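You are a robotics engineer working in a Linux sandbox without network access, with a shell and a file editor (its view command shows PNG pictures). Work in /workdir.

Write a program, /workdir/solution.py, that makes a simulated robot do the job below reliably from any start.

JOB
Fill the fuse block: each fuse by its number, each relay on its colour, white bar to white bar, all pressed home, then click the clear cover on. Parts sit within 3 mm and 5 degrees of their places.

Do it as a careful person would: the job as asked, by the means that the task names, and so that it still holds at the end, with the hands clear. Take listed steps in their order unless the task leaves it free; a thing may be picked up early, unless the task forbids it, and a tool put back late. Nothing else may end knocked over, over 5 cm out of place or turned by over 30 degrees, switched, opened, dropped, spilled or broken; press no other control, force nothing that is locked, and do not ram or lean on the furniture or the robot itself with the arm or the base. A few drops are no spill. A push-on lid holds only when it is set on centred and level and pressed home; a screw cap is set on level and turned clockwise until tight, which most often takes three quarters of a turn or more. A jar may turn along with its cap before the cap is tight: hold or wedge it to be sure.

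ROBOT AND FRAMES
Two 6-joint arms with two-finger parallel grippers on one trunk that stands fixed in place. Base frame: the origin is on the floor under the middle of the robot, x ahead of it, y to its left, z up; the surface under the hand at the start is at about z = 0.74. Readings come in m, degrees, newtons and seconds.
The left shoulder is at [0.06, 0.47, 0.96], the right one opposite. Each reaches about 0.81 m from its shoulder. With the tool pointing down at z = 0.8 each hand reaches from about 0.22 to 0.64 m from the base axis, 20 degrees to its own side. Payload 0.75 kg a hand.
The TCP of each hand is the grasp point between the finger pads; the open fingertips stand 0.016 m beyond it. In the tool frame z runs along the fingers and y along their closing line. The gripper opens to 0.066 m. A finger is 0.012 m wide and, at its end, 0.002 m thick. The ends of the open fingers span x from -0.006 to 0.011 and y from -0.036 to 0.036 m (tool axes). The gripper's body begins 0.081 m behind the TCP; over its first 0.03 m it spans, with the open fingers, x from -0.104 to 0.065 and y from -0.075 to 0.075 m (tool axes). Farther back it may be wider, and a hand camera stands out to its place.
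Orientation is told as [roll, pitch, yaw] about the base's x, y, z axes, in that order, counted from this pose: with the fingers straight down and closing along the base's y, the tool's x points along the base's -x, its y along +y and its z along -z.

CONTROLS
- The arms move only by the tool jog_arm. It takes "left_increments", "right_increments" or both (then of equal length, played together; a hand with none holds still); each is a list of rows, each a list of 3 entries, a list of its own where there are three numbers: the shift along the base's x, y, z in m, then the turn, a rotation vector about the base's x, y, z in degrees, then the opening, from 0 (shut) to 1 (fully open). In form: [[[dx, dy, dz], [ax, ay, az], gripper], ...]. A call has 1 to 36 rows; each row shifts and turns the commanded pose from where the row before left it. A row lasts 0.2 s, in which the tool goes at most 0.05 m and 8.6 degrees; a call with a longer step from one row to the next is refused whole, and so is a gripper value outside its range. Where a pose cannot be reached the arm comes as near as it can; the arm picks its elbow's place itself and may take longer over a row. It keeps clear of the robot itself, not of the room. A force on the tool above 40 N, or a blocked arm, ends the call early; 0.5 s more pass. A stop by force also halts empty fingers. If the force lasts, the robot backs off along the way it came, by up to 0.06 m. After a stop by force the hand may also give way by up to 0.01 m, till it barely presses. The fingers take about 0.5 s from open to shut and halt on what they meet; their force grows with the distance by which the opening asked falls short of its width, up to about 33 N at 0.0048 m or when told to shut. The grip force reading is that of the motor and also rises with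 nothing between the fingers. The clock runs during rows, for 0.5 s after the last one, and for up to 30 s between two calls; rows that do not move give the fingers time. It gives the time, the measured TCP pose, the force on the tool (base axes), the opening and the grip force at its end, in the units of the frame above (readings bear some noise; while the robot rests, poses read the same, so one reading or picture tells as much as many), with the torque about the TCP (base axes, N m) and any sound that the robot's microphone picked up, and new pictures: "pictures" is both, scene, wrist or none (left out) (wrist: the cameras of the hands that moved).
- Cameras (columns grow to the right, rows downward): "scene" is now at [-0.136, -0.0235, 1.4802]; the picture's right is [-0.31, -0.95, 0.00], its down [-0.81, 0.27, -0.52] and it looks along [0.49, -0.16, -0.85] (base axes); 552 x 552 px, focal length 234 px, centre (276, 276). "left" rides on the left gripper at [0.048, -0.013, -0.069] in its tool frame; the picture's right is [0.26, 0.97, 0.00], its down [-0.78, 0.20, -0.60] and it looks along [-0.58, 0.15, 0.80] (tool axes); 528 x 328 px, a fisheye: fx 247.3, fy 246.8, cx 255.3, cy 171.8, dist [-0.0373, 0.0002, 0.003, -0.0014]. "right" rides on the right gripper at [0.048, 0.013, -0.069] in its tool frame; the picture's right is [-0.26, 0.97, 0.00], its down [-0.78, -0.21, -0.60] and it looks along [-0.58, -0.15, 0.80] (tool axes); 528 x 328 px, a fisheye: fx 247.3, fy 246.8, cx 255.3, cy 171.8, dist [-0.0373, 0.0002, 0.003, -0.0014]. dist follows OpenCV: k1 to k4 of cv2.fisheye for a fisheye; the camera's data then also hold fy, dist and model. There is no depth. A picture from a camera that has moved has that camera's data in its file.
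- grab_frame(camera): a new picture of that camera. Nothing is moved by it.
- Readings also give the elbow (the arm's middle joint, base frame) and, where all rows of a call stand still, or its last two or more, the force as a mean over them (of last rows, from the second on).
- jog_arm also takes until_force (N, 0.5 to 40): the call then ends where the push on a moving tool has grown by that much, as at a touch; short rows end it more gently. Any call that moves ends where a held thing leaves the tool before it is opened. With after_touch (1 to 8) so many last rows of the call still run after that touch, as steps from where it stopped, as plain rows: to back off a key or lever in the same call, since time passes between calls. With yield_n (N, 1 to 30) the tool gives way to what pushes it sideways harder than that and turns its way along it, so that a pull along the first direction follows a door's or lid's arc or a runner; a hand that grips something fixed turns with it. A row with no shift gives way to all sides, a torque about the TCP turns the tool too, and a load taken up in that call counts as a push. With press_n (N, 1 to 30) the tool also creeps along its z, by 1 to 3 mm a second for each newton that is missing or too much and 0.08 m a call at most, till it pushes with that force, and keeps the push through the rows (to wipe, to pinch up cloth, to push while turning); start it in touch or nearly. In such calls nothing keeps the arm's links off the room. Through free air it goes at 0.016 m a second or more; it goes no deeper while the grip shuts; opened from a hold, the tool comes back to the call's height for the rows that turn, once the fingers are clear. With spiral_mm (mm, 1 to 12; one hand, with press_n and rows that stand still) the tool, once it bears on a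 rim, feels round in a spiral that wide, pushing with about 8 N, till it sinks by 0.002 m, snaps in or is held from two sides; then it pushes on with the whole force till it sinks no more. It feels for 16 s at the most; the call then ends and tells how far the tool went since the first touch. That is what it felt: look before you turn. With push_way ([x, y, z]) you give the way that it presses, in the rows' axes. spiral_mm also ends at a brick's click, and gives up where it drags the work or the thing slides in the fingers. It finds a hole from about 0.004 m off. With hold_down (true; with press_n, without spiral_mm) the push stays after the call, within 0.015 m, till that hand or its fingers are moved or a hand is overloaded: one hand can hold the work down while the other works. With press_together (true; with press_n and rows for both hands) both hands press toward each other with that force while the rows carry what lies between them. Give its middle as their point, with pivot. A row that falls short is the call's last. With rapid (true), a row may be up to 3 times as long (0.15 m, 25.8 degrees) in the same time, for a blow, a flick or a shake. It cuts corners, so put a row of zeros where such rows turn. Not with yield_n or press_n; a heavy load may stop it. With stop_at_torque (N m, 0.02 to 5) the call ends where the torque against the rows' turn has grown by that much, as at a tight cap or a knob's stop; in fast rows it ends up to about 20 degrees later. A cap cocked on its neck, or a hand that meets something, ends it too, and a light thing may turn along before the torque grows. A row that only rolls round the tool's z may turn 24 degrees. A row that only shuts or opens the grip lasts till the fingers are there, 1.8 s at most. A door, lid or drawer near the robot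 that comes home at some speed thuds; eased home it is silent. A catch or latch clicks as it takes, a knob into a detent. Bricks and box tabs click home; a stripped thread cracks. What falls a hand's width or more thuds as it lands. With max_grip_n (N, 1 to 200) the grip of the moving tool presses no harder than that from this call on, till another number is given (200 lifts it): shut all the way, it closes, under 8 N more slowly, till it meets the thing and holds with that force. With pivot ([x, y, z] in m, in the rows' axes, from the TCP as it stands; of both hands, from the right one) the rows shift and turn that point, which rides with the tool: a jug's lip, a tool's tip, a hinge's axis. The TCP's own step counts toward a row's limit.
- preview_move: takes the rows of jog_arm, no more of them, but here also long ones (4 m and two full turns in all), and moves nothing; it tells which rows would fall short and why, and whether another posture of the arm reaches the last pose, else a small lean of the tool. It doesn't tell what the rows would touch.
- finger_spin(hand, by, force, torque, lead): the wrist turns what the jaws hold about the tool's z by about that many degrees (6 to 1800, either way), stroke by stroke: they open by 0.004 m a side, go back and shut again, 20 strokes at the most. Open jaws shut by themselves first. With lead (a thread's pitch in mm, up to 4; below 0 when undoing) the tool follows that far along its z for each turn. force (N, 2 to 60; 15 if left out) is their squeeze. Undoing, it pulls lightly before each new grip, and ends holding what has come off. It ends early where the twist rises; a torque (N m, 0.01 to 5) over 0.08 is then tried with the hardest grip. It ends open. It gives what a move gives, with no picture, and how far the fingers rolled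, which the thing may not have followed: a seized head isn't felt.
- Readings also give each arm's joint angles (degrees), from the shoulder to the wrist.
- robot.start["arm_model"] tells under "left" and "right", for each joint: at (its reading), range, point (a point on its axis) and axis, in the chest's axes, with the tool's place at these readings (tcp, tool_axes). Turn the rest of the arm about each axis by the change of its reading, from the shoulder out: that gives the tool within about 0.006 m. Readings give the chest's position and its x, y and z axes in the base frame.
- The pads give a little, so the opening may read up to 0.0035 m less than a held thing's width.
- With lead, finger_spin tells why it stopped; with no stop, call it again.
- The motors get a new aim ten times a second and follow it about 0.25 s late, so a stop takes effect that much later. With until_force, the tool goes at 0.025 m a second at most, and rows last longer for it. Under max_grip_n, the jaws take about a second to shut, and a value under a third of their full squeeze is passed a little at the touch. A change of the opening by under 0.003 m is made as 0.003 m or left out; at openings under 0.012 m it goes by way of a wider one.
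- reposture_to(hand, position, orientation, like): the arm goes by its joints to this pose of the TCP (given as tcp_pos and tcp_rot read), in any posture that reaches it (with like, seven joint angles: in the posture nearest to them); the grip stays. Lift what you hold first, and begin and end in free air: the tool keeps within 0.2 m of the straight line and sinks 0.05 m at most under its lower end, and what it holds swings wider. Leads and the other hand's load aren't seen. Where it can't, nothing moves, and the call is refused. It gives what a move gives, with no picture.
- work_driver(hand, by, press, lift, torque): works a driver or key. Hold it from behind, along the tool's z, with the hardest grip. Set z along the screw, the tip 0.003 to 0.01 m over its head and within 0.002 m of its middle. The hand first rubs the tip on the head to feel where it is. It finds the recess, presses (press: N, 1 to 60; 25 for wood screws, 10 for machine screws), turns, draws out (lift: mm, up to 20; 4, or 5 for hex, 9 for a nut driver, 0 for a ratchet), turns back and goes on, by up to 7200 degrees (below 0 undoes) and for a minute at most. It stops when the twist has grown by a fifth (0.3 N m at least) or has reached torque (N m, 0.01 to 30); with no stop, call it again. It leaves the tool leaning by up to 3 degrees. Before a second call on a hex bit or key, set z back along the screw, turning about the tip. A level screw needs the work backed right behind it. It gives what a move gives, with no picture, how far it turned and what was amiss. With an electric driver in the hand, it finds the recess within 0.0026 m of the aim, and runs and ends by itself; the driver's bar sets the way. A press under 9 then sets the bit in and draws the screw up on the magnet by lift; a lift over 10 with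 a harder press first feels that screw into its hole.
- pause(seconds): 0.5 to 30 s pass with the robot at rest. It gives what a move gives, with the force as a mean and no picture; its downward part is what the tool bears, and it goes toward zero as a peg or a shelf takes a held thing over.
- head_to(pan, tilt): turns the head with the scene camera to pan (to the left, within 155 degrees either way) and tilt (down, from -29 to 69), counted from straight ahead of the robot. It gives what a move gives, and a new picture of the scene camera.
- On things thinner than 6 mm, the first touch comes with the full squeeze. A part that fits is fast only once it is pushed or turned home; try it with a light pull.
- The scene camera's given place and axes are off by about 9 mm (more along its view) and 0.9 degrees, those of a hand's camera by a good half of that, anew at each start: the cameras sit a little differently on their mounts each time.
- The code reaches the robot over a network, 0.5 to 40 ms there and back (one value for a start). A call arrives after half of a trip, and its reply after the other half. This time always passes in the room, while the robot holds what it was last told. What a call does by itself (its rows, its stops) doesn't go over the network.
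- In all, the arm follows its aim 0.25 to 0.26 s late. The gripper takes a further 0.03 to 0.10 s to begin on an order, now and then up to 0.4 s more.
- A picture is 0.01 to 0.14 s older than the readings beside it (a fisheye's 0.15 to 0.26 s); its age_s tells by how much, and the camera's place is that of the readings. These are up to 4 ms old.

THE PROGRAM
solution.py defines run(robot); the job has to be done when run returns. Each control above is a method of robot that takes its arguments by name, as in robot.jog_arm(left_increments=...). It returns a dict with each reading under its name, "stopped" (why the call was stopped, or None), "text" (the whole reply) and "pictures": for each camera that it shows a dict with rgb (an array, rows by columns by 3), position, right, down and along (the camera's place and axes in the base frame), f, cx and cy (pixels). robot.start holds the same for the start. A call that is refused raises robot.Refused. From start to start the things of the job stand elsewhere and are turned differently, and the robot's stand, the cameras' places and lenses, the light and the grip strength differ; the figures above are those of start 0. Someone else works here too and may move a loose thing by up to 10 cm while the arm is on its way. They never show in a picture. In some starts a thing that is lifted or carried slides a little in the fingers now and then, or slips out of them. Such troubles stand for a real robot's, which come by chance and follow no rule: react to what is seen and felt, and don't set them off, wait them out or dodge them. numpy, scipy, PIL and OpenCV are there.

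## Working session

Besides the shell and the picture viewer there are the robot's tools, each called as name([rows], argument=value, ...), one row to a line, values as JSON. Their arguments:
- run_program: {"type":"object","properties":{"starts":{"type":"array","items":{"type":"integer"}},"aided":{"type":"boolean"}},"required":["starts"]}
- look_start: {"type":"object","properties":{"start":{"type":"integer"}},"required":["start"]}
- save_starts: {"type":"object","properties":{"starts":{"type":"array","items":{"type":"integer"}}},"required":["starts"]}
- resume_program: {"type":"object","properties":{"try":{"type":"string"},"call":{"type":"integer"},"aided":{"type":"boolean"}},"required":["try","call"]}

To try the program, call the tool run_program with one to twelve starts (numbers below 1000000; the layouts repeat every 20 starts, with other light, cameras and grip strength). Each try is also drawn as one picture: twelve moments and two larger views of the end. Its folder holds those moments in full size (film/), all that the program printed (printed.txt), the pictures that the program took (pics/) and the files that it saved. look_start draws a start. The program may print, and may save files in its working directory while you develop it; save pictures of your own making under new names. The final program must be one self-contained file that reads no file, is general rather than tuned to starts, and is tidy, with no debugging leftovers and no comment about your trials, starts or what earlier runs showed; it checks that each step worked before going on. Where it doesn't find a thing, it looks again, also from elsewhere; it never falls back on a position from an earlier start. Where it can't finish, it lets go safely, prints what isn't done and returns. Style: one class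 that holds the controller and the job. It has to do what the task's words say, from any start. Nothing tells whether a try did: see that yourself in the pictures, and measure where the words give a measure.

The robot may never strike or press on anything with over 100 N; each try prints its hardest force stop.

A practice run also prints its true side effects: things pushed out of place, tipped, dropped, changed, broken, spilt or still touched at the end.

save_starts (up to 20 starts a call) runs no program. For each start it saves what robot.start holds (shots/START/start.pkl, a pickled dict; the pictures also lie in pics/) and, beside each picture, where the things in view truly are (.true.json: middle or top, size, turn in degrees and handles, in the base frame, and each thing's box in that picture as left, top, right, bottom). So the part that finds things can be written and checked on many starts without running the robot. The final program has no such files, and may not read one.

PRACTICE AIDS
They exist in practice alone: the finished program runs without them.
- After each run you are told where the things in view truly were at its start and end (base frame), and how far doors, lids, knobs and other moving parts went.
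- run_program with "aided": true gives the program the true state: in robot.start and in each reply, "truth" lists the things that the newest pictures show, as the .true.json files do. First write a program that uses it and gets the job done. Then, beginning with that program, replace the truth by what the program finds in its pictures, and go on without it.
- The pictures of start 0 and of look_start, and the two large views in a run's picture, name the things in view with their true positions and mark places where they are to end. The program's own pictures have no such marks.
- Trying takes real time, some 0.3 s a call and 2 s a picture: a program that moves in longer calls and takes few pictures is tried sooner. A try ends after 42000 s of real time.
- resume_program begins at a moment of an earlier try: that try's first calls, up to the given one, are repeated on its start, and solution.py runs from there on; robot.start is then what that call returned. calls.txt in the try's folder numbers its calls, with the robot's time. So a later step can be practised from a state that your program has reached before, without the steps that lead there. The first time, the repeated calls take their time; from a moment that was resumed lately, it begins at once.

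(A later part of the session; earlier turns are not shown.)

```bash
cd /workdir && sed -n 1,260p src/6_job.py
```

```text
    def inspect(self, part):
        """Finds a part anew in close views from several sides of its last known place."""
        centre, back, views = part.pose[:3, 3], inverse(self.place['board']), []
        hand = min(SIDE, key=lambda h: length(shoulder(h) - centre))
        (x, y, _), home = carry(back, centre) / MM, back[:3, :3] @ (shoulder(hand) - centre)
        for sides in ((-100, 0, 100), (160, 50, -50)):
            views += self.sweep({hand: [(x, y, np.arctan2(home[1], home[0]) / DEG + side, 28, 165) for side in sides]})
            self.find_parts(views, [part], centre)
            if part.pose is not None and part.lead > .1 and length(part.pose[:3, 3] - centre) < .04:
                return
        if part.pose is None:
            part.decoys.append(centre)
            raise RuntimeError(f'the {part.name} is not where it was')

    def follow_block(self, views, sideways, least=.3):
        """Corrects the block's place from views of it, if it has moved by no more than some millimetres."""
        self.loosen('block', sideways, .1, .7 * sideways)
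        if self.calibrate(views, ['block'], (6, 4, 3, 2, 2))['block'] < least:
            self.surveyed = False
            raise RuntimeError('the fuse block is not where it was')

    def on_board(self, T):
        return carry(inverse(self.place['board']), T[:3, 3])

    # ------------------------------------------------------------------------------------------------------- planning

    def obstacles(self, part, centre):
        """What a hand may meet near a point; the fingertips may come right down to the board and the table."""
        return [b for b in moved(shift(-2 * MM * Z), self.floor()) + self.solids(part) if gap(centre, [b]) < .13]

    def strain(self, hand, T, width, obstacles):
        """How awkward a tool pose near things is; infinite where the hand does not fit or reach."""
        if any(joints(hand, at, 4 * DEG) is None for at in (T, T @ shift(-HOVER * Z), shift(HOVER * Z) @ T)):
            return np.inf
        points = carry(T, hand_points(width))
        room, body = gap(points, obstacles), len(GRIPPER_BODY)
        room = min(room[:-body].min(), room[-body:].min() - 5 * MM, gap(points, [BASE_PLATE]).min() - 11 * MM)
        if room < 1.2 * MM:
            return np.inf
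        return (max(0, 3 - room / MM) + (joints(hand, T, 12 * DEG) is None) + angle(-T[:3, 2], Z) / DEG / 25
                + max(0, -gap(points, moved(self.place['board'], [BEYOND])).min()) / .012)

    def grasps(self, part, hand, at, choices):
        """Those of some grasps that a hand can take on a part at a pose, with their openings and costs."""
        found, obstacles = [], self.obstacles(part, at[:3, 3])
        for grasp in choices:
            if -at[2, :3] @ grasp.tool[:3, 2] > np.cos(MOST_LEAN) and not (grasp.roll and at[2, 2] > .98):
                T = at @ grasp.tool
                again = sum(h == hand and length(untwist(inverse(T) @ F) * [50, 50, 50, 1, 1, 1]) < .5
                            for h, F in part.failed)
                for spare, cost in ((.013, 0),) if grasp.roll else ((.015, 0), (.009, .8), (.005, 2.8)):
                    cost += grasp.cost + 4 * again + self.strain(hand, T, grasp.size + spare, obstacles)
                    if cost < np.inf:
                        found.append(Record(**{**vars(grasp), 'cost': cost}, hand=hand, opening=grasp.size + spare))
        return found

    def resting_places(self, part):
        """Free, flat places where the part could lie on its x face, best first."""
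        board, shape, found = self.place['board'], SHAPE[part.kind], []
        ground, others = [TABLE, BOARD] + RACKS, moved(inverse(board), self.solids(part)[len(RACKS):])
        spots = lattice(range(-490, -100, 15), (-48, -24, -1, 24, 48), [0]).reshape(-1, 1, 3) * MM
        for yaw in range(0, 360, 30):
            R = spin(Z * yaw * DEG) @ spin(Y * 90 * DEG)
            body = CORNERS * shape.half
            under = spots + np.vstack([body, shape.pin_edges.at, body + CORNERS * 5 * MM, body + CORNERS * .018]) @ R.T
            level = np.max([np.where((np.abs(under - b.pose[:3, 3]) < b.half)[..., :2].all(-1),
                                     b.pose[2, 3] + b.half[2], -1) for b in ground], 0)
            under[..., 2] = level[:, :1] + shape.half[0]
            for spot, heights, room in zip(spots[:, 0], level, gap(under[:, :-8], others).min(1)):
                flat = np.ptp(heights[:8]) < MM and heights[:-8].max() < heights[0] + MM
                if flat and room > .008 and (heights[0] < .01 or spot[1] < 0):
                    cost = 2 * (np.ptp(heights) > MM) + max(0, .035 - room) / .008 + length((spot + .41 * X) * [4, 16, 0])
                    found.append(Record(pose=board @ pose(R, spot + (heights[0] + shape.half[0]) * Z), cost=cost))
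        return sorted(found, key=lambda place: place.cost)

    def plan_laying(self, part, hand, hold, places, anyhow=False):
        """The cost, the tool's pose and the part's pose at rest, for laying it where the left hand can take it."""
        best, shape = (np.inf, None, None), SHAPE[part.kind]
        opening = np.ptp(carry(hold, shape.points)[:, 1]) + .009
        for turn, fall in topples(part.kind, hold, anyhow):
            lean = angle((hold @ turn)[:3, 0], Z) - fall
            for place in places:
                if place.cost + (fall / 8 + lean / 25) / DEG + .3 >= best[0]:
                    break
                flat = place.pose @ inverse(turn)
                T = flat @ inverse(hold)
                T = pose(spin(unit(np.cross(T[:3, 2], -Z)) * fall), flat[:3, 3]) @ shift(-flat[:3, 3]) @ T
                if joints(hand, T, 4 * DEG) is None:
                    continue
                lowest = min(carry(T @ hold, shape.points)[:, 2].min(),
                             carry(T, finger_points(opening, [0]))[..., 2].min() + MM)
                T = shift(Z * (flat[2, 3] - shape.half[0] - lowest + .5 * MM)) @ T
                cost = place.cost + fall / 8 / DEG + self.strain(hand, T, opening, self.obstacles(part, flat[:3, 3]))
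                if cost < best[0] and (anyhow or any(g.cost < 7 for g in self.grasps(
                        part, 'left', place.pose, DIRECT_GRASPS[part.kind, 'left']))):
                    best = cost, T, flat
        return best

    def plan(self, part):
        """The best grasp on a part: one that leads on to its socket, or else one from which it can be laid down anew."""
        options = [g for hand in SIDE for g in self.grasps(part, hand, part.pose, DIRECT_GRASPS[part.kind, hand])]
        if min((g.cost for g in options), default=np.inf) > 8:
            places = self.resting_places(part)
            for hand in SIDE:
                ways = []
                for grasp in self.grasps(part, hand, part.pose, [g for g in GRASPS[part.kind] if g.serves != hand]):
                    hold = between_pads(inverse(grasp.tool), SHAPE[part.kind].points)
                    ways += [(grasp.cost + fall / 8 / DEG, hold, grasp) for _, fall in topples(part.kind, hold)]
                for least, hold, grasp in sorted(ways, key=lambda way: way[0])[:16]:
                    if all(least + 5.5 < g.cost for g in options):
                        cost = grasp.cost + 5 + self.plan_laying(part, hand, hold, places)[0]
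                        options.append(Record(**{**vars(grasp), 'cost': cost}))
        return min((g for g in options if g.cost < np.inf), key=lambda g: g.cost + 2 * (g.hand == 'left'), default=None)

    # ------------------------------------------------------------------------------------------------------- handling

    def take(self, hand, T, size, bite):
        """Brings the open fingers from a little way back to a pose and shuts them on a thing of some size."""
        opening, near = OPEN * self.grip[hand], T @ shift(-(bite + 4 * MM) * Z)
        self.glide(hand, T @ shift(-HOVER * Z))
        self.glide(hand, near)
        self.settle(hand, near, 1.2 * MM)
        trouble = 'the fingers met something on their way'
        if self.feed(hand, T, T[:3, 2]) < 4 * MM:
            self.fingers(hand, 0)
            if self.grips(hand, size):
                return
            trouble = 'the fingers did not shut on the right thing'
            self.fingers(hand, opening)
        self.glide(hand, T @ shift(-HOVER * Z))
        raise RuntimeError(trouble)

    def grips(self, hand, size):
        return -3.7 * MM < self.width(hand) - size < 1.5 * MM

    def note_hold(self, hand, part, size, direct, views):
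        """Notes how a hand holds a part that it has just seen in some views."""
        shape = SHAPE[part.kind]
        self.held[hand] = Record(part=part, size=size, direct=direct, points=shape.points, boxes=shape.boxes, tries=0,
                                 hold=between_pads(inverse(self.tool(hand)) @ part.pose, shape.points),
                                 bars=bar_evidence(views, part.pose) + [.15, 0, 0, 0])

    def check_grip(self, hand):
        held = self.held[hand]
        if held and not self.grips(hand, held.size):
            self.held[hand], self.surveyed = None, False
            raise RuntimeError(f'the {held.part.name if held.part else "cover"} has slipped from the {hand} hand')

    def check_hold(self, hand, bar=False):
        """Looks how the part lies between the fingers now, and if asked where its bar is; gives the view."""
        held, view = self.held[hand], self.look(hand)
        self.check_grip(hand)
        tool = view.eye @ inverse(self.mount[hand])
        least, was = .48, tool @ held.hold
        for spreads in ((1.2, .3, .3, 3), (3.5, .3, .3, 9)):
            T, score = refit([view], held.part, was, tool[:3, 1], spreads, [])
            if score > least:
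                held.hold = inverse(tool) @ T
            if score > .62:
                break
            least = max(least, score) + .1
        held.bars += bar * bar_evidence([view], tool @ held.hold)
        return view

    def pick(self, part, grasp):
        hand, T = grasp.hand, part.pose @ grasp.tool
        self.park(OTHER[hand])
        self.grip[hand] = grasp.opening / OPEN
        part.failed.append((hand, T))
        self.travel(hand, T @ shift([-.012, 0, -HOVER - .005]))
        views = [self.look(hand)]
        seen, score = refit(views, part, part.pose, Z, (2, .3, .5, 3), self.solids(part))
        if score < .3:
            raise RuntimeError(f'the {part.name} is not where it was')
        part.pose = seen
        self.take(hand, seen @ grasp.tool, grasp.size, grasp.bite)
        self.note_hold(hand, part, grasp.size, grasp.serves == hand, views)
        off = inverse(self.socket(part)) @ seen
        if self.held[hand].direct and length(off[:2, 3]) < 3 * MM and off[2, 3] < 8 * MM and off[2, 2] > .98:
            self.seat_part(hand, shift(-off[2, 3] * Z) @ self.tool(hand), again=True)
        else:
            part.pose = None
            self.glide(hand, shift(HOVER * Z) @ self.tool(hand), step=6 * MM)
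            self.check_hold(hand, bar=True)
            part.failed.pop()

    def release(self, hand):
        """Opens the fingers a little and draws them back."""
        self.fingers(hand, self.held[hand].size + .008)
        self.held[hand] = None
        self.glide(hand, self.tool(hand) @ shift(-HOVER * Z), step=6 * MM)

    def put_down(self, hand, T):
        self.glide(hand, shift(8 * MM * Z) @ T)
        self.settle(hand, shift(8 * MM * Z) @ T, 2 * MM)
        self.feed(hand, T, -Z)
        self.release(hand)

    def lay(self, hand):
        """Lays the part in a hand flat at a free place, if may be where the left hand can take it from the side."""
        held, part = self.held[hand], self.held[hand].part
        self.park(OTHER[hand])
        places = self.resting_places(part)
        for look in (True, False):
            _, T, flat = self.plan_laying(part, hand, held.hold, places)
            if T is None:
                _, T, flat = self.plan_laying(part, hand, held.hold, places, anyhow=True)
            if T is None:
                raise RuntimeError(f'there is no place to lay the {part.name} down')
            self.travel(hand, shift(.035 * Z) @ T)
            if look:
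                before = held.hold
                self.check_hold(hand)
                if length(untwist(inverse(before) @ held.hold) * [1, 1, 1, .025, .025, .025]) < 2 * MM:
                    break
        self.put_down(hand, T)
        part.pose = flat

    def hand_over(self):
        """The right hand takes the part from the top while the left holds it from the side."""
        held, part = self.held['left'], self.held['left'].part
        half = SHAPE[part.kind].half
        self.park('right')
        turn = max(QUARTER_TURNS, key=lambda t: (held.hold @ t)[2, 0])
        meeting = MEETING @ inverse(turn)
        self.travel('left', meeting @ inverse(held.hold))
        self.check_hold('left')
        part.pose = self.tool('left') @ held.hold
        grasp, size = turn @ FROM_THE_TOP, 2 * half @ np.abs(turn[:3, 0])
        self.grip['right'] = (size + .013) / OPEN
        try:
            self.travel('right', part.pose @ grasp @ shift(-2 * HOVER * Z))
            views = []
            for aside in (-.045, -.008):
                self.glide('right', part.pose @ grasp @ shift([aside, 0, -HOVER]))
                views.append(self.look('right'))
            part.pose, score = refit(views, part, part.pose, meeting[:3, :3] @ turn[:3, 1], (3, 3, .7, 3), [])
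            if score < .35:
                raise RuntimeError(f'the right hand does not see the {part.name}')
            self.take('right', part.pose @ grasp, size, half[2])
            self.note_hold('right', part, size, True, views)
            self.fingers('left', held.size + .016)
            self.held['left'] = None
        finally:
            part.pose = None
            self.glide('right', self.tool('right') @ shift(-1.5 * HOVER * Z))
        self.park('left')
        self.check_hold('right', bar=True)

    def bear(self, hand, home, force, circle=0):
        """Presses straight down over a pose, through the joints' give, and circles with the wrist by some millimetres.

        Gives the tool's height over that pose, and whether something clicked.
        """
        T = shift(Z * (self.tool(hand)[2, 3] - home[2, 3])) @ home
        q = self.solve(hand, T)
        screws, way = chain(hand, q)[1], (self.solve(hand, shift(-.01 * Z) @ T) - q) / (.1 * DEG)
        q = q - self.offset[hand] - force * (screws[:3] + np.cross(screws[3:].T, T[:3, 3]).T)[2] / JOINT_STIFFNESS
        turns = np.arange(1, 33) / 32 if circle else []
        swings = [circle * MM / .22 * (.2 + .8 * t) * np.array([0, 0, 0, np.cos(25.1 * t), np.sin(25.1 * t), 0]) for t in turns]
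```

```bash
cd /workdir && sed -n 261,500p src/6_job.py; cat src/7_end.py; cat trial.py; cat sm.py; cat solution.py; cat build.sh; cat lg.sh
```

```text
        self.send(hand, [self.lead(hand, q + swing, way) for swing in [0, *swings, 0]], still=1)
        heard = ' '.join(line for line in self.reply['text'].split('\n') if 'heard' in line)
        return self.tool(hand)[2, 3] - home[2, 3], 'snap' in heard or 'click' in heard

    def feel_in(self, hand, home, depth):
        """Sets the held thing on the rim of its place, some depth above home, and feels round till it sinks in.

        Gives whether it went in, and whether it has clicked already.
        """
        T = shift(Z * (depth + 3 * MM)) @ home
        if self.feed(hand, T, -Z) < 6 * MM:
            self.settle(hand, T, .8 * MM)
            self.glide(hand, shift(Z * (depth - MM)) @ home, step=1.5 * MM)
            for circle in (0, 3.5, 5, 6.5):
                for force, radius in ((6, circle), (11, 0)):
                    height, clicked = self.bear(hand, home, force, radius)
                    if clicked or height < depth - 4.5 * MM:
                        return True, clicked
        self.glide(hand, shift(Z * (depth + .04)) @ home)
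        return False, False

    def press_home(self, hand, home, clicked, again):
        """Presses ever harder till the held thing clicks, then lets it go; gives whether it is home.

        A thing that is pressed again may have clicked before: it is home if it is right down under a firm push.
        """
        for force in (14, 18, 23, 28, 34, 42, 50):
            if not clicked:
                height, clicked = self.bear(hand, home, force)
                if height < -6 * MM and not clicked:
                    self.surveyed = False
                    raise RuntimeError('there is no socket under the hand')
                clicked = clicked or again and force > 40 and height < 1.5 * MM
        self.bear(hand, home, 20)
        self.bear(hand, home, 0)
        self.release(hand)
        return clicked

    def seat(self, held):
        """The tool's pose with the held thing at home; all but a relay go in either way round."""
        home = self.socket(held.part) if held.part else self.place['block'] @ shift(COVER_SEAT * Z)
        turns = [QUARTER_TURNS[held.bars.argmax()]] if held.part and held.part.kind == 'relay' else QUARTER_TURNS[::2]
        return min((home @ inverse(held.hold @ turn) for turn in turns), key=lambda T: abs(self.solve('right', T)[5]))

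    def seat_part(self, hand, home, clicked=False, again=False):
        part = self.held[hand].part
        part.pose = None
        part.seated = self.press_home(hand, home, clicked, again)
        part.checked, part.pose = part.seated and again, self.socket(part)
        if not part.seated:
            part.failed.append((None, None))
            raise RuntimeError(f'the {part.name} did not click home')

    def insert(self):
        """Feels the part in the right hand into its socket and presses it home."""
        hand, held = 'right', self.held['right']
        part, pins = held.part, SHAPE[held.part.kind].pin_length
        self.park('left')
        if held.tries > 1:
            self.travel(hand, MEETING @ FROM_THE_TOP)
            self.check_hold(hand, bar=True)
        self.travel(hand, shift(Z * (pins + .04)) @ self.seat(held))
        self.follow_block([self.check_hold(hand)], .7, .3 if held.tries == 1 else .22)
        self.glide(hand, shift(Z * (pins + .01)) @ self.seat(held))
        self.follow_block([self.check_hold(hand)], .5, .22)
        entered, clicked = self.feel_in(hand, self.seat(held), pins)
        if not entered:
            held.bars[held.bars.argmax()] -= .4
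            raise RuntimeError(f'the {part.name} did not find its socket')
        self.seat_part(hand, self.seat(held), clicked)

    def check_seats(self):
        """Looks whether every part sits level and right down in its socket."""
        views = self.sweep({'right': BLOCK_LOOKS}, self.on_board(self.place['block']))
        self.follow_block(views, 1)
        for part in self.parts:
            if not part.checked:
                T, score = refit(views, part, self.socket(part), Z, (1, 3, 2, 2), self.solids(part)[len(RACKS):])
                off = untwist(inverse(self.socket(part)) @ T)
                part.seated = part.checked = score > .4 and length(off[:3]) < 2.2 * MM and length(off[3:]) < 4 * DEG
                if not part.seated:
                    print(f'The {part.name} does not look seated.')
                    part.failed.append((None, None))

    def fit_cover(self, views, T, axis, spreads, reaches):
        R, p, score = fit(views, T[None, :3, :3], T[None, :3, 3], stiffness(axis @ T[None, :3, :3], *spreads), reaches,
                          by_edges(COVER_EDGES, None, self.solids()))
        return pose(R[0], p[0]), score[0]

    def find_cover(self):
        """Looks for the cover on the board beside the block, then on the block and further afield."""
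        best, least = None, .42
        for x, y in ((.24, 0), self.on_board(self.place['block'])[:2], (.24, .12)):
            views = self.sweep({'right': COVER_LOOKS}, np.array([x, y, COVER_HEIGHT]))
            for level in (0, -.012, .02, .034, .052):
                rough = scan_cover(views, self.place['board'] @ shift([x, y, COVER_HEIGHT + level]), .24)
                T, score = self.fit_cover(views, rough, Z, (4, 5, 6, 3) if level > 0 else (4, .3, .2, 3),
                                          (6, 5, 4, 3, 2, 2))
                beside = length(T[:2, 3] - self.place['block'][:2, 3]) > .1
                if beside == (level <= 0) and score - .06 * (level > 0) > least:
                    best, least = T, score
            if best is not None:
                return best
        raise RuntimeError('the cover is not found')

    def close_cover(self):
        """Takes the cover by its handle and clicks it onto the block."""
        hand, size, cover = 'right', 2 * COVER[1].half[1], self.find_cover()
        grasp = min((gripping(-Z, side * Y, 3 * MM * Z) for side in (-1, 1)),
                    key=lambda g: abs(self.solve(hand, cover @ g)[5]))
        self.grip[hand] = (size + .02) / OPEN
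        self.travel(hand, cover @ grasp @ shift([-.012, 0, -HOVER]))
        cover, score = self.fit_cover([self.look(hand)], cover, Z, (1.5, .2, .1, 1), (5, 4, 3, 2, 2))
        if score < .25:
            raise RuntimeError('the cover is not where it was')
        self.take(hand, cover @ grasp, size, .013)
        points = carry(COVER[0].pose, CORNERS * COVER[0].half)
        held = self.held[hand] = Record(part=None, size=size, boxes=COVER, points=points, origin=self.tool(hand),
                                        hold=between_pads(inverse(self.tool(hand)) @ cover, points))
        off = untwist(inverse(self.seat(held)) @ self.tool(hand))
        again, clicked = length(off[:2]) < 4 * MM and abs(off[2]) < 8 * MM, False
        if not again:
            self.travel(hand, shift(.05 * Z) @ self.seat(held))
            view = self.look(hand)
            self.check_grip(hand)
            tool = view.eye @ inverse(self.mount[hand])
            T, score = self.fit_cover([view], tool @ held.hold, tool[:3, 1], (1.5, .3, .3, 3), (8, 6, 4, 3, 2))
            if score > .42:
                held.hold = inverse(tool) @ T
            entered, clicked = self.feel_in(hand, self.seat(held), .014)
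            if not entered:
                self.surveyed = False
                raise RuntimeError('the cover did not go over the block')
        if not self.press_home(hand, self.seat(held), clicked, again):
            raise RuntimeError('the cover did not click home')
        home = self.place['block'] @ shift(COVER_SEAT * Z)
        views = self.sweep({hand: COVER_LOOKS[::2]}, self.on_board(home))
        T, score = self.fit_cover(views, home, Z, (2, 3, 2, 1), (6, 5, 4, 3, 2, 2))
        off = untwist(inverse(home) @ T)
        self.covered = again or score > .35 and length(off[:3]) < 3.5 * MM and length(off[3:]) < 2.5 * DEG
        if not self.covered:
            raise RuntimeError('the cover does not look seated')

    def put_away(self, hand):
        """Lays down the part in a hand, or puts the cover back where it stood."""
        if self.held[hand].part:
            self.lay(hand)
        else:
            self.travel(hand, shift(.02 * Z) @ self.held[hand].origin)
            self.put_down(hand, self.held[hand].origin)

    # --------------------------------------------------------------------------------------------------------- the job

    def go_on_with(self, hand):
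        """Takes what a hand holds one stage nearer to its socket."""
        held = self.held[hand]
        held.tries += 1
        if held.tries > 3:
            held.part.failed.append((None, None))
        if not held.direct or held.tries > 3:
            self.lay(hand)
        elif hand == 'left':
            self.hand_over()
        else:
            self.insert()

    def fetch(self, part):
        if part.failed or part.pose[2, 2] < .999:
            self.inspect(part)
        grasp = self.plan(part)
        if grasp is None:
            part.failed.append((None, None))
            raise RuntimeError(f'the {part.name} cannot be grasped as it lies')
        self.pick(part, grasp)

    def step(self):
        """Does what comes next."""
        for hand in SIDE:
            self.check_grip(hand)
        hand = next((hand for hand in SIDE if self.held[hand]), None)
        left = sorted((part for part in self.parts if not part.seated), key=lambda part: len(part.failed) // 2)
        known = [part for part in left if part.pose is not None]
        if hand and not self.held[hand].part:
            self.put_away(hand)
        elif not self.surveyed:
            self.survey()
        elif hand:
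            self.go_on_with(hand)
        elif known:
            self.fetch(known[0])
        elif left:
            self.surveyed = False
            raise RuntimeError('not found: ' + ', '.join(part.name for part in left))
        elif not all(part.checked for part in self.parts):
            self.check_seats()
        else:
            self.close_cover()

    def recover(self):
        """Lifts both hands clear and makes their aims known again."""
        for hand in SIDE:
            rise = self.lift_to_safety(hand, self.tool(hand))[2, 3] - self.tool(hand)[2, 3]
            if rise > 0:
                self.send(hand, [shift(Z * (rise + .005)) @ self.aim[hand]])
            self.reposture(hand, self.told(hand))

    def attempt(self, action, *arguments):
        """Runs an action, and frees the arms if it fails; gives whether it worked."""
        try:
            action(*arguments)
            return True
        except (RuntimeError, self.robot.Refused) as trouble:
            print(f'Setback: {trouble}.')
            self.setbacks += 1
            if action != self.recover:
                self.attempt(self.recover)
            return False

    def run(self):
        for hand in SIDE:
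            self.attempt(self.reposture, hand, PARKED[hand])
        for _ in range(MOST_STEPS):
            if self.covered or self.setbacks >= MOST_SETBACKS:
                break
            self.attempt(self.step)
        for hand in SIDE:
            if self.held[hand] and not any(self.attempt(self.put_away, hand) for _ in range(2)):
                self.attempt(self.release, hand)
            self.attempt(self.park, hand)
        undone = [part.name for part in self.parts if not part.seated] if self.parts else ['fuses and relays']
        print('The block is filled and covered.' if self.covered else 'Not in place: ' + ', '.join(undone + ['cover']))


def run(robot):
    FuseBlockJob(robot).run()
"""Dev wrapper round the job: logs, pickles the state before each step, saves overlay crops."""
import sys,pickle,time,os,traceback
import job as J
from job import *
from dev import *
from t_fit import show
LOG=None
def log(*a):
    global LOG
    if LOG is None: LOG=open('log.txt','w')
    print(*a,file=LOG,flush=True)
def d6(A,B):
    v=untwist(inverse(A)@B); return '%s %s'%(np.round(v[:3]/MM,1),np.round(v[3:]/DEG,1))
class LogSpy(Spy):
    def __getattr__(s,name):
        def call(**kw):
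            r=getattr(s._r,name)(**kw); s.n+=1; pickle.dump((name,kw,r),s.f); s.f.flush()
            if r.get('truth'): s.truth=r['truth']
            odd=[l for l in r.get('text','').split('\n') if l.strip() and not l.startswith(PLAIN) and 'picture' not in l[:40]]
            odd=[l for l in odd if 'heard: snap' not in l]
            if odd: log('   [%d]'%s.n,' | '.join(odd)[:260])
            return r
        return call
    truth=[]
_refit=J.refit
CUR=None
def refit(views,part,T,axis,spreads,screens):
    view=views[-1]; U,sc=_refit(views,part,T,axis,spreads,screens); n=CUR.robot.n; who=sys._getframe(1).f_code.co_name
    log('   refit',n,who,'sc %.2f'%sc,d6(T,U),CUR.true_of(part,U))
    os.makedirs('crops',exist_ok=True); im=show(view,part.kind,U,200,.034); cv2.putText(im,'%d %s %.2f'%(n,who[:7],sc),(2,12),0,.45,(255,255,255)); cv2.imwrite('crops/%04d.png'%n,im)
    pickle.dump(([Record(**{**vars(v),'maps':{}}) for v in views],part,T,axis,spreads,screens),open('crops/%04d.pkl'%n,'wb'))
    return U,sc
J.refit=refit
class Trial(FuseBlockJob):
    def true_of(s,part,T):
        c=carry(T,[0,0,-SHAPE[part.kind].pin_length/2]); ts=[t for n,t in true_parts(s.robot.truth) if n==part.name]
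        if not ts: return ''
        t=min(ts,key=lambda t:length(c-t['centre'])); return 'err %s tilt %.0f/%d'%(np.round((c-t['centre'])/MM,1),np.arccos(min(1,T[2,2]))/DEG,t['tilt'])
    def step(s):
        global CUR; CUR=s
        r=s.robot; s.robot=None; pickle.dump(s,open('st_%04d.pkl'%r.n,'wb')); s.robot=r
        try: super().step()
        except Exception as e: log('!!',r.n,repr(e)); raise
    def plan(s,part):
        from t_plan import describe
        g=super().plan(part); log('  plan',part.name,np.round(part.pose[:3,3]/MM),'lead %.2f'%part.lead,s.true_of(part,part.pose),'NONE' if g is None else '%s %s c%.1f lean%.0f sz%.0f+%.0f roll%d bite%.0f'%(g.hand[0],'direct' if g.serves==g.hand else 'LAY',g.cost,angle(-(part.pose@g.tool)[:3,2],Z)/DEG,g.size*1000,(g.opening-g.size)*1000,g.roll,g.bite*1000)); return g
    def take(s,hand,T,size,bite):
        try: super().take(hand,T,size,bite)
        finally: log('   take',s.robot.n,d6(T,s.tool(hand)),'w %.1f'%(s.width(hand)/MM),'F',s.force(hand))
    def force(s,hand): return np.array(s.reply[hand+'_contact_force'])
    def follow_block(s,views,*a):
        view=views[0]; B=s.place['block']; e=view.eye; super().follow_block(views,*a); log('   block',d6(inverse(e)@B,inverse(view.eye)@s.place['block']),'share %.2f'%s.share['block'])
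    def calibrate(s,*a,**k):
        s.share=super().calibrate(*a,**k); return s.share
    def feed(s,hand,T,way):
        n=s.robot.n; r=super().feed(hand,T,way); log('   feed',s.robot.n,'n%d'%(s.robot.n-n),d6(T,s.tool(hand))); return r
    def find_parts(s,views,missing,around=None):
        super().find_parts(views,missing,around)
        for p in missing: log('   found',p.name,'NONE' if p.pose is None else '%s lead %.2f %s'%(np.round(p.pose[:3,3]/MM),p.lead,s.true_of(p,p.pose)))
        os.makedirs('finds',exist_ok=True); pickle.dump(([Record(**{**vars(v),'maps':{}}) for v in views],[p.number for p in missing],around,s.robot.truth),open('finds/%04d.pkl'%s.robot.n,'wb'))
    def bear(s,hand,home,force,circle=0):
        r=super().bear(hand,home,force,circle); v=untwist(s.tool(hand)@s.held[hand].hold@inverse(home@s.held[hand].hold)); p=(s.tool(hand)@s.held[hand].hold)[:3,3]-(home@s.held[hand].hold)[:3,3]
        log('   bear',s.robot.n,force,circle or '',np.round(p/MM,1),np.round(v[3:]/DEG,1),'F',np.round(s.force(hand)),'CLICK' if r[1] else ''); return r
    def feel_in(s,hand,home,depth):
        h=s.held[hand]
        if h.part and h.part.kind=='relay': log('   bars',np.round(h.bars*100))
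        return super().feel_in(hand,home,depth)
    def fit_cover(s,views,T,*a):
        U,sc=super().fit_cover(views,T,*a); t=[t for t in s.robot.truth if 'cover' in t['name']]; n=s.robot.n
        log('   cover',n,'sc %.2f'%sc,d6(T,U),'err %s yaw %.1f/%s'%(np.round((carry(U,[0,0,-.016])-t[0]['centre'])/MM,1),np.arctan2(U[1,0],U[0,0])/DEG,t[0]['yaw']) if t else '')
        os.makedirs('covers',exist_ok=True); pickle.dump(([Record(**{**vars(v),'maps':{}}) for v in views],T,U,a,s.solids()),open('covers/%04d.pkl'%n,'wb'))
        return U,sc
def _wrap(name):
    def f(s,*a,**k):
        log('%s %d t=%.0f'%(name,s.robot.n,s.reply.get('time',0)),*[x.name if hasattr(x,'name') else x for x in a if hasattr(x,'name') or isinstance(x,str)])
        return getattr(FuseBlockJob,name)(s,*a,**k)
    setattr(Trial,name,f)
for n in ('survey','inspect','pick','lay','hand_over','insert','check_seats','close_cover'):
    if hasattr(FuseBlockJob,n): _wrap(n)
def go(robot,state=None):
    spy=LogSpy(robot)
    try:
        if state:
            s=pickle.load(open('/workdir/runs/'+state,'rb')); s.robot=spy; spy.n=int(state[-8:-4]); s.reply=robot.start; s.reposture0=True
            keep=s.reposture; n=[2]
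            def skip(h,T):
                n[0]-=1
                if n[0]<0: keep(h,T)
            s.reposture=skip; Trial.__getstate__=lambda s:{k:v for k,v in vars(s).items() if k!='reposture'}
        else: s=Trial(spy)
        s.run(); print('end t=%.0f calls %d cpu %.0f'%(s.reply['time'],spy.n,time.process_time()))
    except Exception: print(traceback.format_exc()[-900:])
"""summary of runs: sm.py RUN... (prefix)"""
import sys,re,glob,numpy as np
def nums(t): return [float(x) for x in re.findall(r'-?\d+\.?\d*',t)]
for pre in sys.argv[1:]:
  for d in sorted(glob.glob(f'runs/{pre}*')):
    L=open(d+'/log.txt').read().split('\n'); out=[]; feeds=[]; forces=[]; circ=0; sh=[]; last=''
    E=[nums(l.split('err')[1])[:3] for l in L if 'err' in l and 'cover' not in l]; E0=np.median(E,0) if E else 0
    for l in L:
        l=re.sub(r' +',' ',l).replace('[ ','[').replace(' ]',']').strip(); w=l.split(' ')
        if w[0] in('pick','lay','hand_over','insert','inspect','survey','check_seats','close_cover'): last=l
        if l.startswith('!!'): out.append(l.replace('RuntimeError','')[:130]+' <'+last)
        elif l.startswith('['): out.append(l.replace('out of reach, approached as far as the arm can','OOR').replace('(the readings are from','')[:110])
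        elif w[0]=='feed': v=nums(l.split(' ',3)[3]); feeds.append(v[:3])
        elif w[0]=='block': sh.append(float(w[-1]))
        elif w[0]=='bear':
            if 'CLICK' in l: forces.append(w[2])
            if not w[3].startswith('['): circ+=1
        elif w[0] in('refit','found') and 'err' in l:
            e=nums(l.split('err')[1]); bad=np.abs(e[:3]-E0).max()>6 or abs(e[3]-e[4])>9
            if bad: out.append(l[:150])
        elif w[0]=='found' and 'NONE' in l: out.append(l)
        elif w[0]=='plan':
            if 'NONE' in l or float(re.search(r' c(\d+\.\d)',l)[1])>15: out.append(l[:150])
        elif w[0]=='bars':
            v=sorted(nums(l))
            if v[-1]-v[-2]<60: out.append(l)
    f=np.abs(np.array(feeds)) if feeds else np.zeros((1,3))
    print('==',d[5:],open(d+'/printed.txt').read().strip().split('\n')[-1][:60] if glob.glob(d+'/printed.txt') else last,'| feed p90',np.round(np.percentile(f,90,axis=0),1),'max',f.max(0),'clicks',','.join(forces),'circles',circ,'E0',E0,'share min',min(sh,default=0))
    for o in out[:22]: print('   ',o)
import sys; sys.path.insert(0,'/workdir')
import trial
def run(robot): trial.go(robot)
#!/bin/sh
cd /workdir && cat src/*.py > job.py
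#!/bin/sh
# compact log: lg.sh RUN [from-line] [count]
sed -e 's/the commanded pose now lies on the row.s line, as far along as the tool got//; s/the force on the tool changed by as much as was asked/touch/; s/the commanded pose is now the measured one//; s/  */ /g; s/\[ /[/g; s/ \]/]/g; s/check_hold/hold/' runs/$1/log.txt | tail -n +${2:-1} | head -${3:-60} | cut -c1-${4:-230}
```

```bash
cd /workdir && ls runs | tail -20; ls runs/022_start86 runs/022_start86/finds; cat dev.py | head -60; cat t_scanb.py; cat t_fit.py | head -40; cat mont.py; cat crops.py; cat ed.py; df -h . | tail -1
```

```text
011_start43
012_start0
013_start0
014_start0
015_start0
016_start0
017_start0
018_start40
018_start53
019_start60
019_start67
020_start60
020_start67
021_start60
021_start67
021_start73
022_start81
022_start86
022_start92
022_start96
runs/022_start86:
calls.txt
crops
film.png
finds
log.txt
printed.txt
solution.py
st_0002.pkl
st_0068.pkl
st_0081.pkl
st_0099.pkl
st_0110.pkl
st_0126.pkl
st_0143.pkl
st_0151.pkl
st_0169.pkl
st_0188.pkl
st_0203.pkl
st_0214.pkl
st_0231.pkl
st_0249.pkl
st_0257.pkl
st_0276.pkl
st_0295.pkl
st_0319.pkl
st_0330.pkl
st_0349.pkl
st_0361.pkl
st_0378.pkl
st_0398.pkl
st_0407.pkl
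st_0425.pkl
st_0443.pkl
st_0454.pkl
st_0481.pkl
st_0493.pkl
st_0512.pkl
st_0514.pkl
st_0581.pkl
st_0583.pkl
st_0650.pkl
st_0662.pkl
st_0664.pkl
st_0731.pkl
st_0733.pkl
st_0800.pkl
st_0802.pkl
st_0869.pkl

runs/022_start86/finds:
0034.pkl
0068.pkl
0133.pkl
0157.pkl
0238.pkl
0263.pkl
0385.pkl
0413.pkl
0547.pkl
0581.pkl
0616.pkl
0650.pkl
0656.pkl
0660.pkl
0697.pkl
0731.pkl
0766.pkl
0800.pkl
0835.pkl
0869.pkl
import pickle,numpy as np
np.set_printoptions(suppress=True,linewidth=170,precision=1)
PLAIN=('time','left_','right_','left joints','right joints','chest','head pan','stops so far')
class Spy:
    """Wraps the robot: logs every call and prints unusual lines of the reply."""
    def __init__(s,robot,quiet=False): s._r=robot; s.start=robot.start; s.Refused=robot.Refused; s.n=0; s.f=open('calls.pkl','wb'); s.quiet=quiet; pickle.dump(('start',{},robot.start),s.f)
    def __getattr__(s,name):
        def call(**kw):
            r=getattr(s._r,name)(**kw); s.n+=1; pickle.dump((name,kw,r),s.f); s.f.flush()
            odd=[l for l in r.get('text','').split('\n') if l.strip() and not l.startswith(PLAIN) and 'picture' not in l[:40]]
            if odd and not s.quiet and name!='grab_frame': print('  [%d]'%s.n,' | '.join(odd)[:330])
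            return r
        return call
def calls(run):
    f=open(f'/workdir/runs/{run}/calls.pkl','rb'); out=[]
    while True:
        try: out.append(pickle.load(f))
        except EOFError: return out
def true(reply,key):
    return [(t['centre'],t['yaw'],t['tilt']) for t in reply.get('truth',[]) if key in t['name']]
def calls_here():
    import os; return calls(os.path.basename(os.getcwd()))
NAME={'thirty':'green fuse','twenty':'yellow fuse','fifty':'red fuse','sixty':'blue fuse','forty':'orange fuse','blue':'blue relay','grey':'grey relay','green':'green relay','brown':'brown relay'}
def true_parts(TR): return [(NAME[t['name'].split()[0]],t) for t in TR if 'amp fuse' in t['name'] or 'cube relay' in t['name']]
def report(s,TR):
    import job as J
    b=[t for t in TR if t['name']=='fuse block'][0]; B=s.place['block']; d=J.carry(B,[0,-.007,-.017])-b['centre']
    print('block err',d*1000,'yaw %.1f/%s'%(np.degrees(np.arctan2(B[1,0],B[0,0])),b['yaw']),*[s.offset[h]/J.DEG for h in J.SIDE])
    for p in s.parts:
        if p.pose is None: print(p.name,'MISSING'); continue
        c=J.carry(p.pose,[0,0,-J.SHAPE[p.kind].pin_length/2]); t=min((t for n,t in true_parts(TR) if n==p.name),key=lambda t:J.length(c-t['centre'])); e=(c-t['centre']-d)*1000; tilt=np.degrees(np.arccos(p.pose[2,2]))
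        if J.length(e)>2.5 or abs(tilt-t['tilt'])>6 or p.score<.7 or p.lead<.05: print(' ',p.name,'sc %.2f lead %.2f'%(p.score,p.lead),e,'%.0f/%d'%(tilt,t['tilt']))
class Replay:
    """Plays logged replies back in order."""
    class Refused(Exception): pass
    def __init__(s,run,at=0): s.log=calls(run); s.start=s.log[at][2]; s.n=at; s.truth=[]
    def __getattr__(s,name):
        def call(**kw):
            s.n+=1; assert s.log[s.n][0]==name,(s.n,name,s.log[s.n][0]); r=s.log[s.n][2]; s.truth=r.get('truth') or s.truth; return r
        return call
from job import *
import trial,pickle,glob,time,sv,re
from dev import calls
np.set_printoptions(suppress=True,precision=1,linewidth=200)
def test(tag,s,V):
    board=s.place['board']; t0=time.time(); B=scan_block(V,board@shift(Z*BLOCK_HEIGHT),.26); print(tag,len(V),untwist(inverse(s.place['block'])@B)[[0,1,5]]*[1000,1000,57],'%.1fs'%(time.time()-t0))
run='021_start67'; s=pickle.load(open(sorted(glob.glob(f'runs/{run}/st_*.pkl'))[-1],'rb'))
V=pickle.load(open([f for f in sorted(glob.glob(f'runs/{run}/crops/*.pkl'))][-1],'rb'))[0]; test('full',s,V); test('full2',s,V[:2]); test('full2',s,V[2:])
for run in ('021_start60','021_start67','021_start73'):
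    L=calls(run); log=open(f'runs/{run}/log.txt').read(); sts=[int(f[-8:-4]) for f in sorted(glob.glob(f'runs/{run}/st_*.pkl'))]
    for n in list(map(int,re.findall(r'^survey (\d+)',log,re.M)))[:4]:
        e=min(k for k in sts if k>n); s=pickle.load(open(f'runs/{run}/st_{e:04d}.pkl','rb')); V=[]
        for _,kw,r in L[n:e]:
            if 'right' in r.get('pictures',{}): v=make_view(r['pictures']['right'],'right',r['right_grip_width']); s.update_eye(v); V.append(v)
        test('%s %d seated %d'%(run,n,sum(p.seated for p in s.parts)),s,V)
from job import *
import data,pickle,sys,time,tr
from mont import mont
np.set_printoptions(suppress=True,linewidth=170,precision=1)
def convert(v):
    w=Record(hand=v.hand,rgb=v.rgb,eye=v.eye,maps={},clear=v.clear,focal=v.focal,centre=v.centre,dist=v.dist,q=v.q,width=v.width,tag=v.tag); return w
def crop(v,T,boxes,size=130,span=.036):
    c=T[:3,3]; z=unit(c-v.eye[:3,3]); x=unit(np.cross(v.eye[:3,1],z)); y=np.cross(z,x); g=np.linspace(-span,span,size)
    uv=sight(v,c+g[None,:,None]*x+g[:,None,None]*y); im=cv2.remap(v.rgb,uv,None,cv2.INTER_CUBIC)[...,::-1].astype(float)
    im=np.clip(im*min(2.5,max(1,150/(1+np.percentile(im,90)))),0,255).astype(np.uint8).copy(); D=length(c-v.eye[:3,3])
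    for P,col in boxes:
        Q=carry(T,P)-v.eye[:3,3]; Q=Q/(Q@z)[:,None]*D
        for u in np.c_[Q@x,Q@y]/span*(size-1)/2+(size-1)/2:
            if 0<=u.min() and u.max()<size-1: im[int(round(u[1])),int(round(u[0]))]=col
    return im
def show(v,kind,T,size=130,span=.036):
    s=SHAPE[kind]; e=edge_set(wire(s.boxes[0],2*MM)); ray=e.at-carry(inverse(T),v.eye[:3,3]); vis=((ray*e.first).sum(1)<0)|((ray*e.second).sum(1)<0)
    marks=[(e.at[vis],(255,255,255)),(s.pin_edges.at,(0,0,255))]
    if kind=='relay': marks.append((np.array([[x,-10.3,12.5] for x in range(-9,10,3)])*MM,(255,0,255)))
    return crop(v,T,marks,size,span)
if __name__=='__main__':
  ims=[]; close=int(sys.argv[1]); t0=time.time(); n=0; E=[]
  for start in data.STARTS:
    c,V,parts=data.get(start); S=[convert(v) for v in V if v.tag=='survey' or close and v.tag not in('block','cover')]; B=c.place['board']
    for q in parts:
        part=Record(colour=q.name.split()[0],kind=q.name.split()[1]); U=best_views(S,q.centre,7 if not close else 5)
        T,sc,lead=fit_part(U,part,q.centre+[.003,-.003,0],B,moved(B,RACKS)); n+=1
        e=(carry(T,[0,0,-SHAPE[part.kind].pin_length/2])-q.centre)/MM; tilt=np.degrees(np.arccos(T[2,2])); bad=length(e)>4 or abs(tilt-q.t['tilt'])>8; E.append((sc,lead))
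        if bad or lead<.08 or sc<.55: print(start,'%-12s'%q.name,'sc %.2f lead %.2f'%(sc,lead),np.round(e,1),'%.0f/%d'%(tilt,q.t['tilt']),'BAD' if bad else '')
        if bad:
            im=np.hstack([show(v,part.kind,T) for v in (U*2)[:4]]); cv2.putText(im,'%d %s'%(start,q.name),(2,12),0,.45,(255,255,255)); ims.append(im)
  print(n,(time.time()-t0)/n,np.percentile(E,[10,50,90],axis=0).round(2).tolist())
  if ims: mont(ims[:21],'v/m.png',3)
import cv2,numpy as np,sys,os
def mont(files,out,cols=2,scale=1.0,crop=None,gamma=1.0):
    ims=[]
    for f in files:
        im=cv2.imread(f) if isinstance(f,str) else f
        if crop: im=im[crop[1]:crop[3],crop[0]:crop[2]]
        if gamma!=1: im=(255*(im/255.)**gamma).astype(np.uint8)
        im=cv2.resize(im,None,fx=scale,fy=scale,interpolation=cv2.INTER_CUBIC)
        if isinstance(f,str): cv2.putText(im,os.path.basename(f)[:-4],(3,14),0,0.5,(255,255,255),1)
        ims.append(im)
    H=max(i.shape[0] for i in ims);W=max(i.shape[1] for i in ims)
    ims=[cv2.copyMakeBorder(i,0,H-i.shape[0],0,W-i.shape[1],0) for i in ims]
    while len(ims)%cols: ims.append(np.zeros_like(ims[0]))
    cv2.imwrite(out,np.vstack([np.hstack(ims[i:i+cols]) for i in range(0,len(ims),cols)]))
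if __name__=='__main__':
    d=sys.argv[1]; mont([f'{d}/pics/{n}.png' for n in sys.argv[4:]],'v/m.png',int(sys.argv[2]),float(sys.argv[3]))
import sys,glob,cv2
from mont import mont
run=sys.argv[1]; a,b=(int(sys.argv[2]),int(sys.argv[3])) if len(sys.argv)>2 else (0,9999)
f=[x for x in sorted(glob.glob(f'runs/{run}/crops/*.png')) if a<=int(x[-8:-4])<=b][:28]
mont([cv2.imread(x) for x in f],'v/m.png',7)
"""dev helper: small edits of src files"""
class F:
    def __init__(s,name):
        import glob; s.p=name if name.endswith('.py') else glob.glob(f'/workdir/src/{name}_*.py')[0]; s.t=open(s.p).read()
    def sub(s,a,b):
        assert s.t.count(a)==1,(s.t.count(a),a); s.t=s.t.replace(a,b); return s
    def between(s,a,b,new):
        i=s.t.index(a); j=s.t.index(b,i) if b else len(s.t); s.t=s.t[:i]+new+s.t[j:]; return s
    def save(s): open(s.p,'w').write(s.t)
/dev/vda        252G  3.0G   79G   4% /
```

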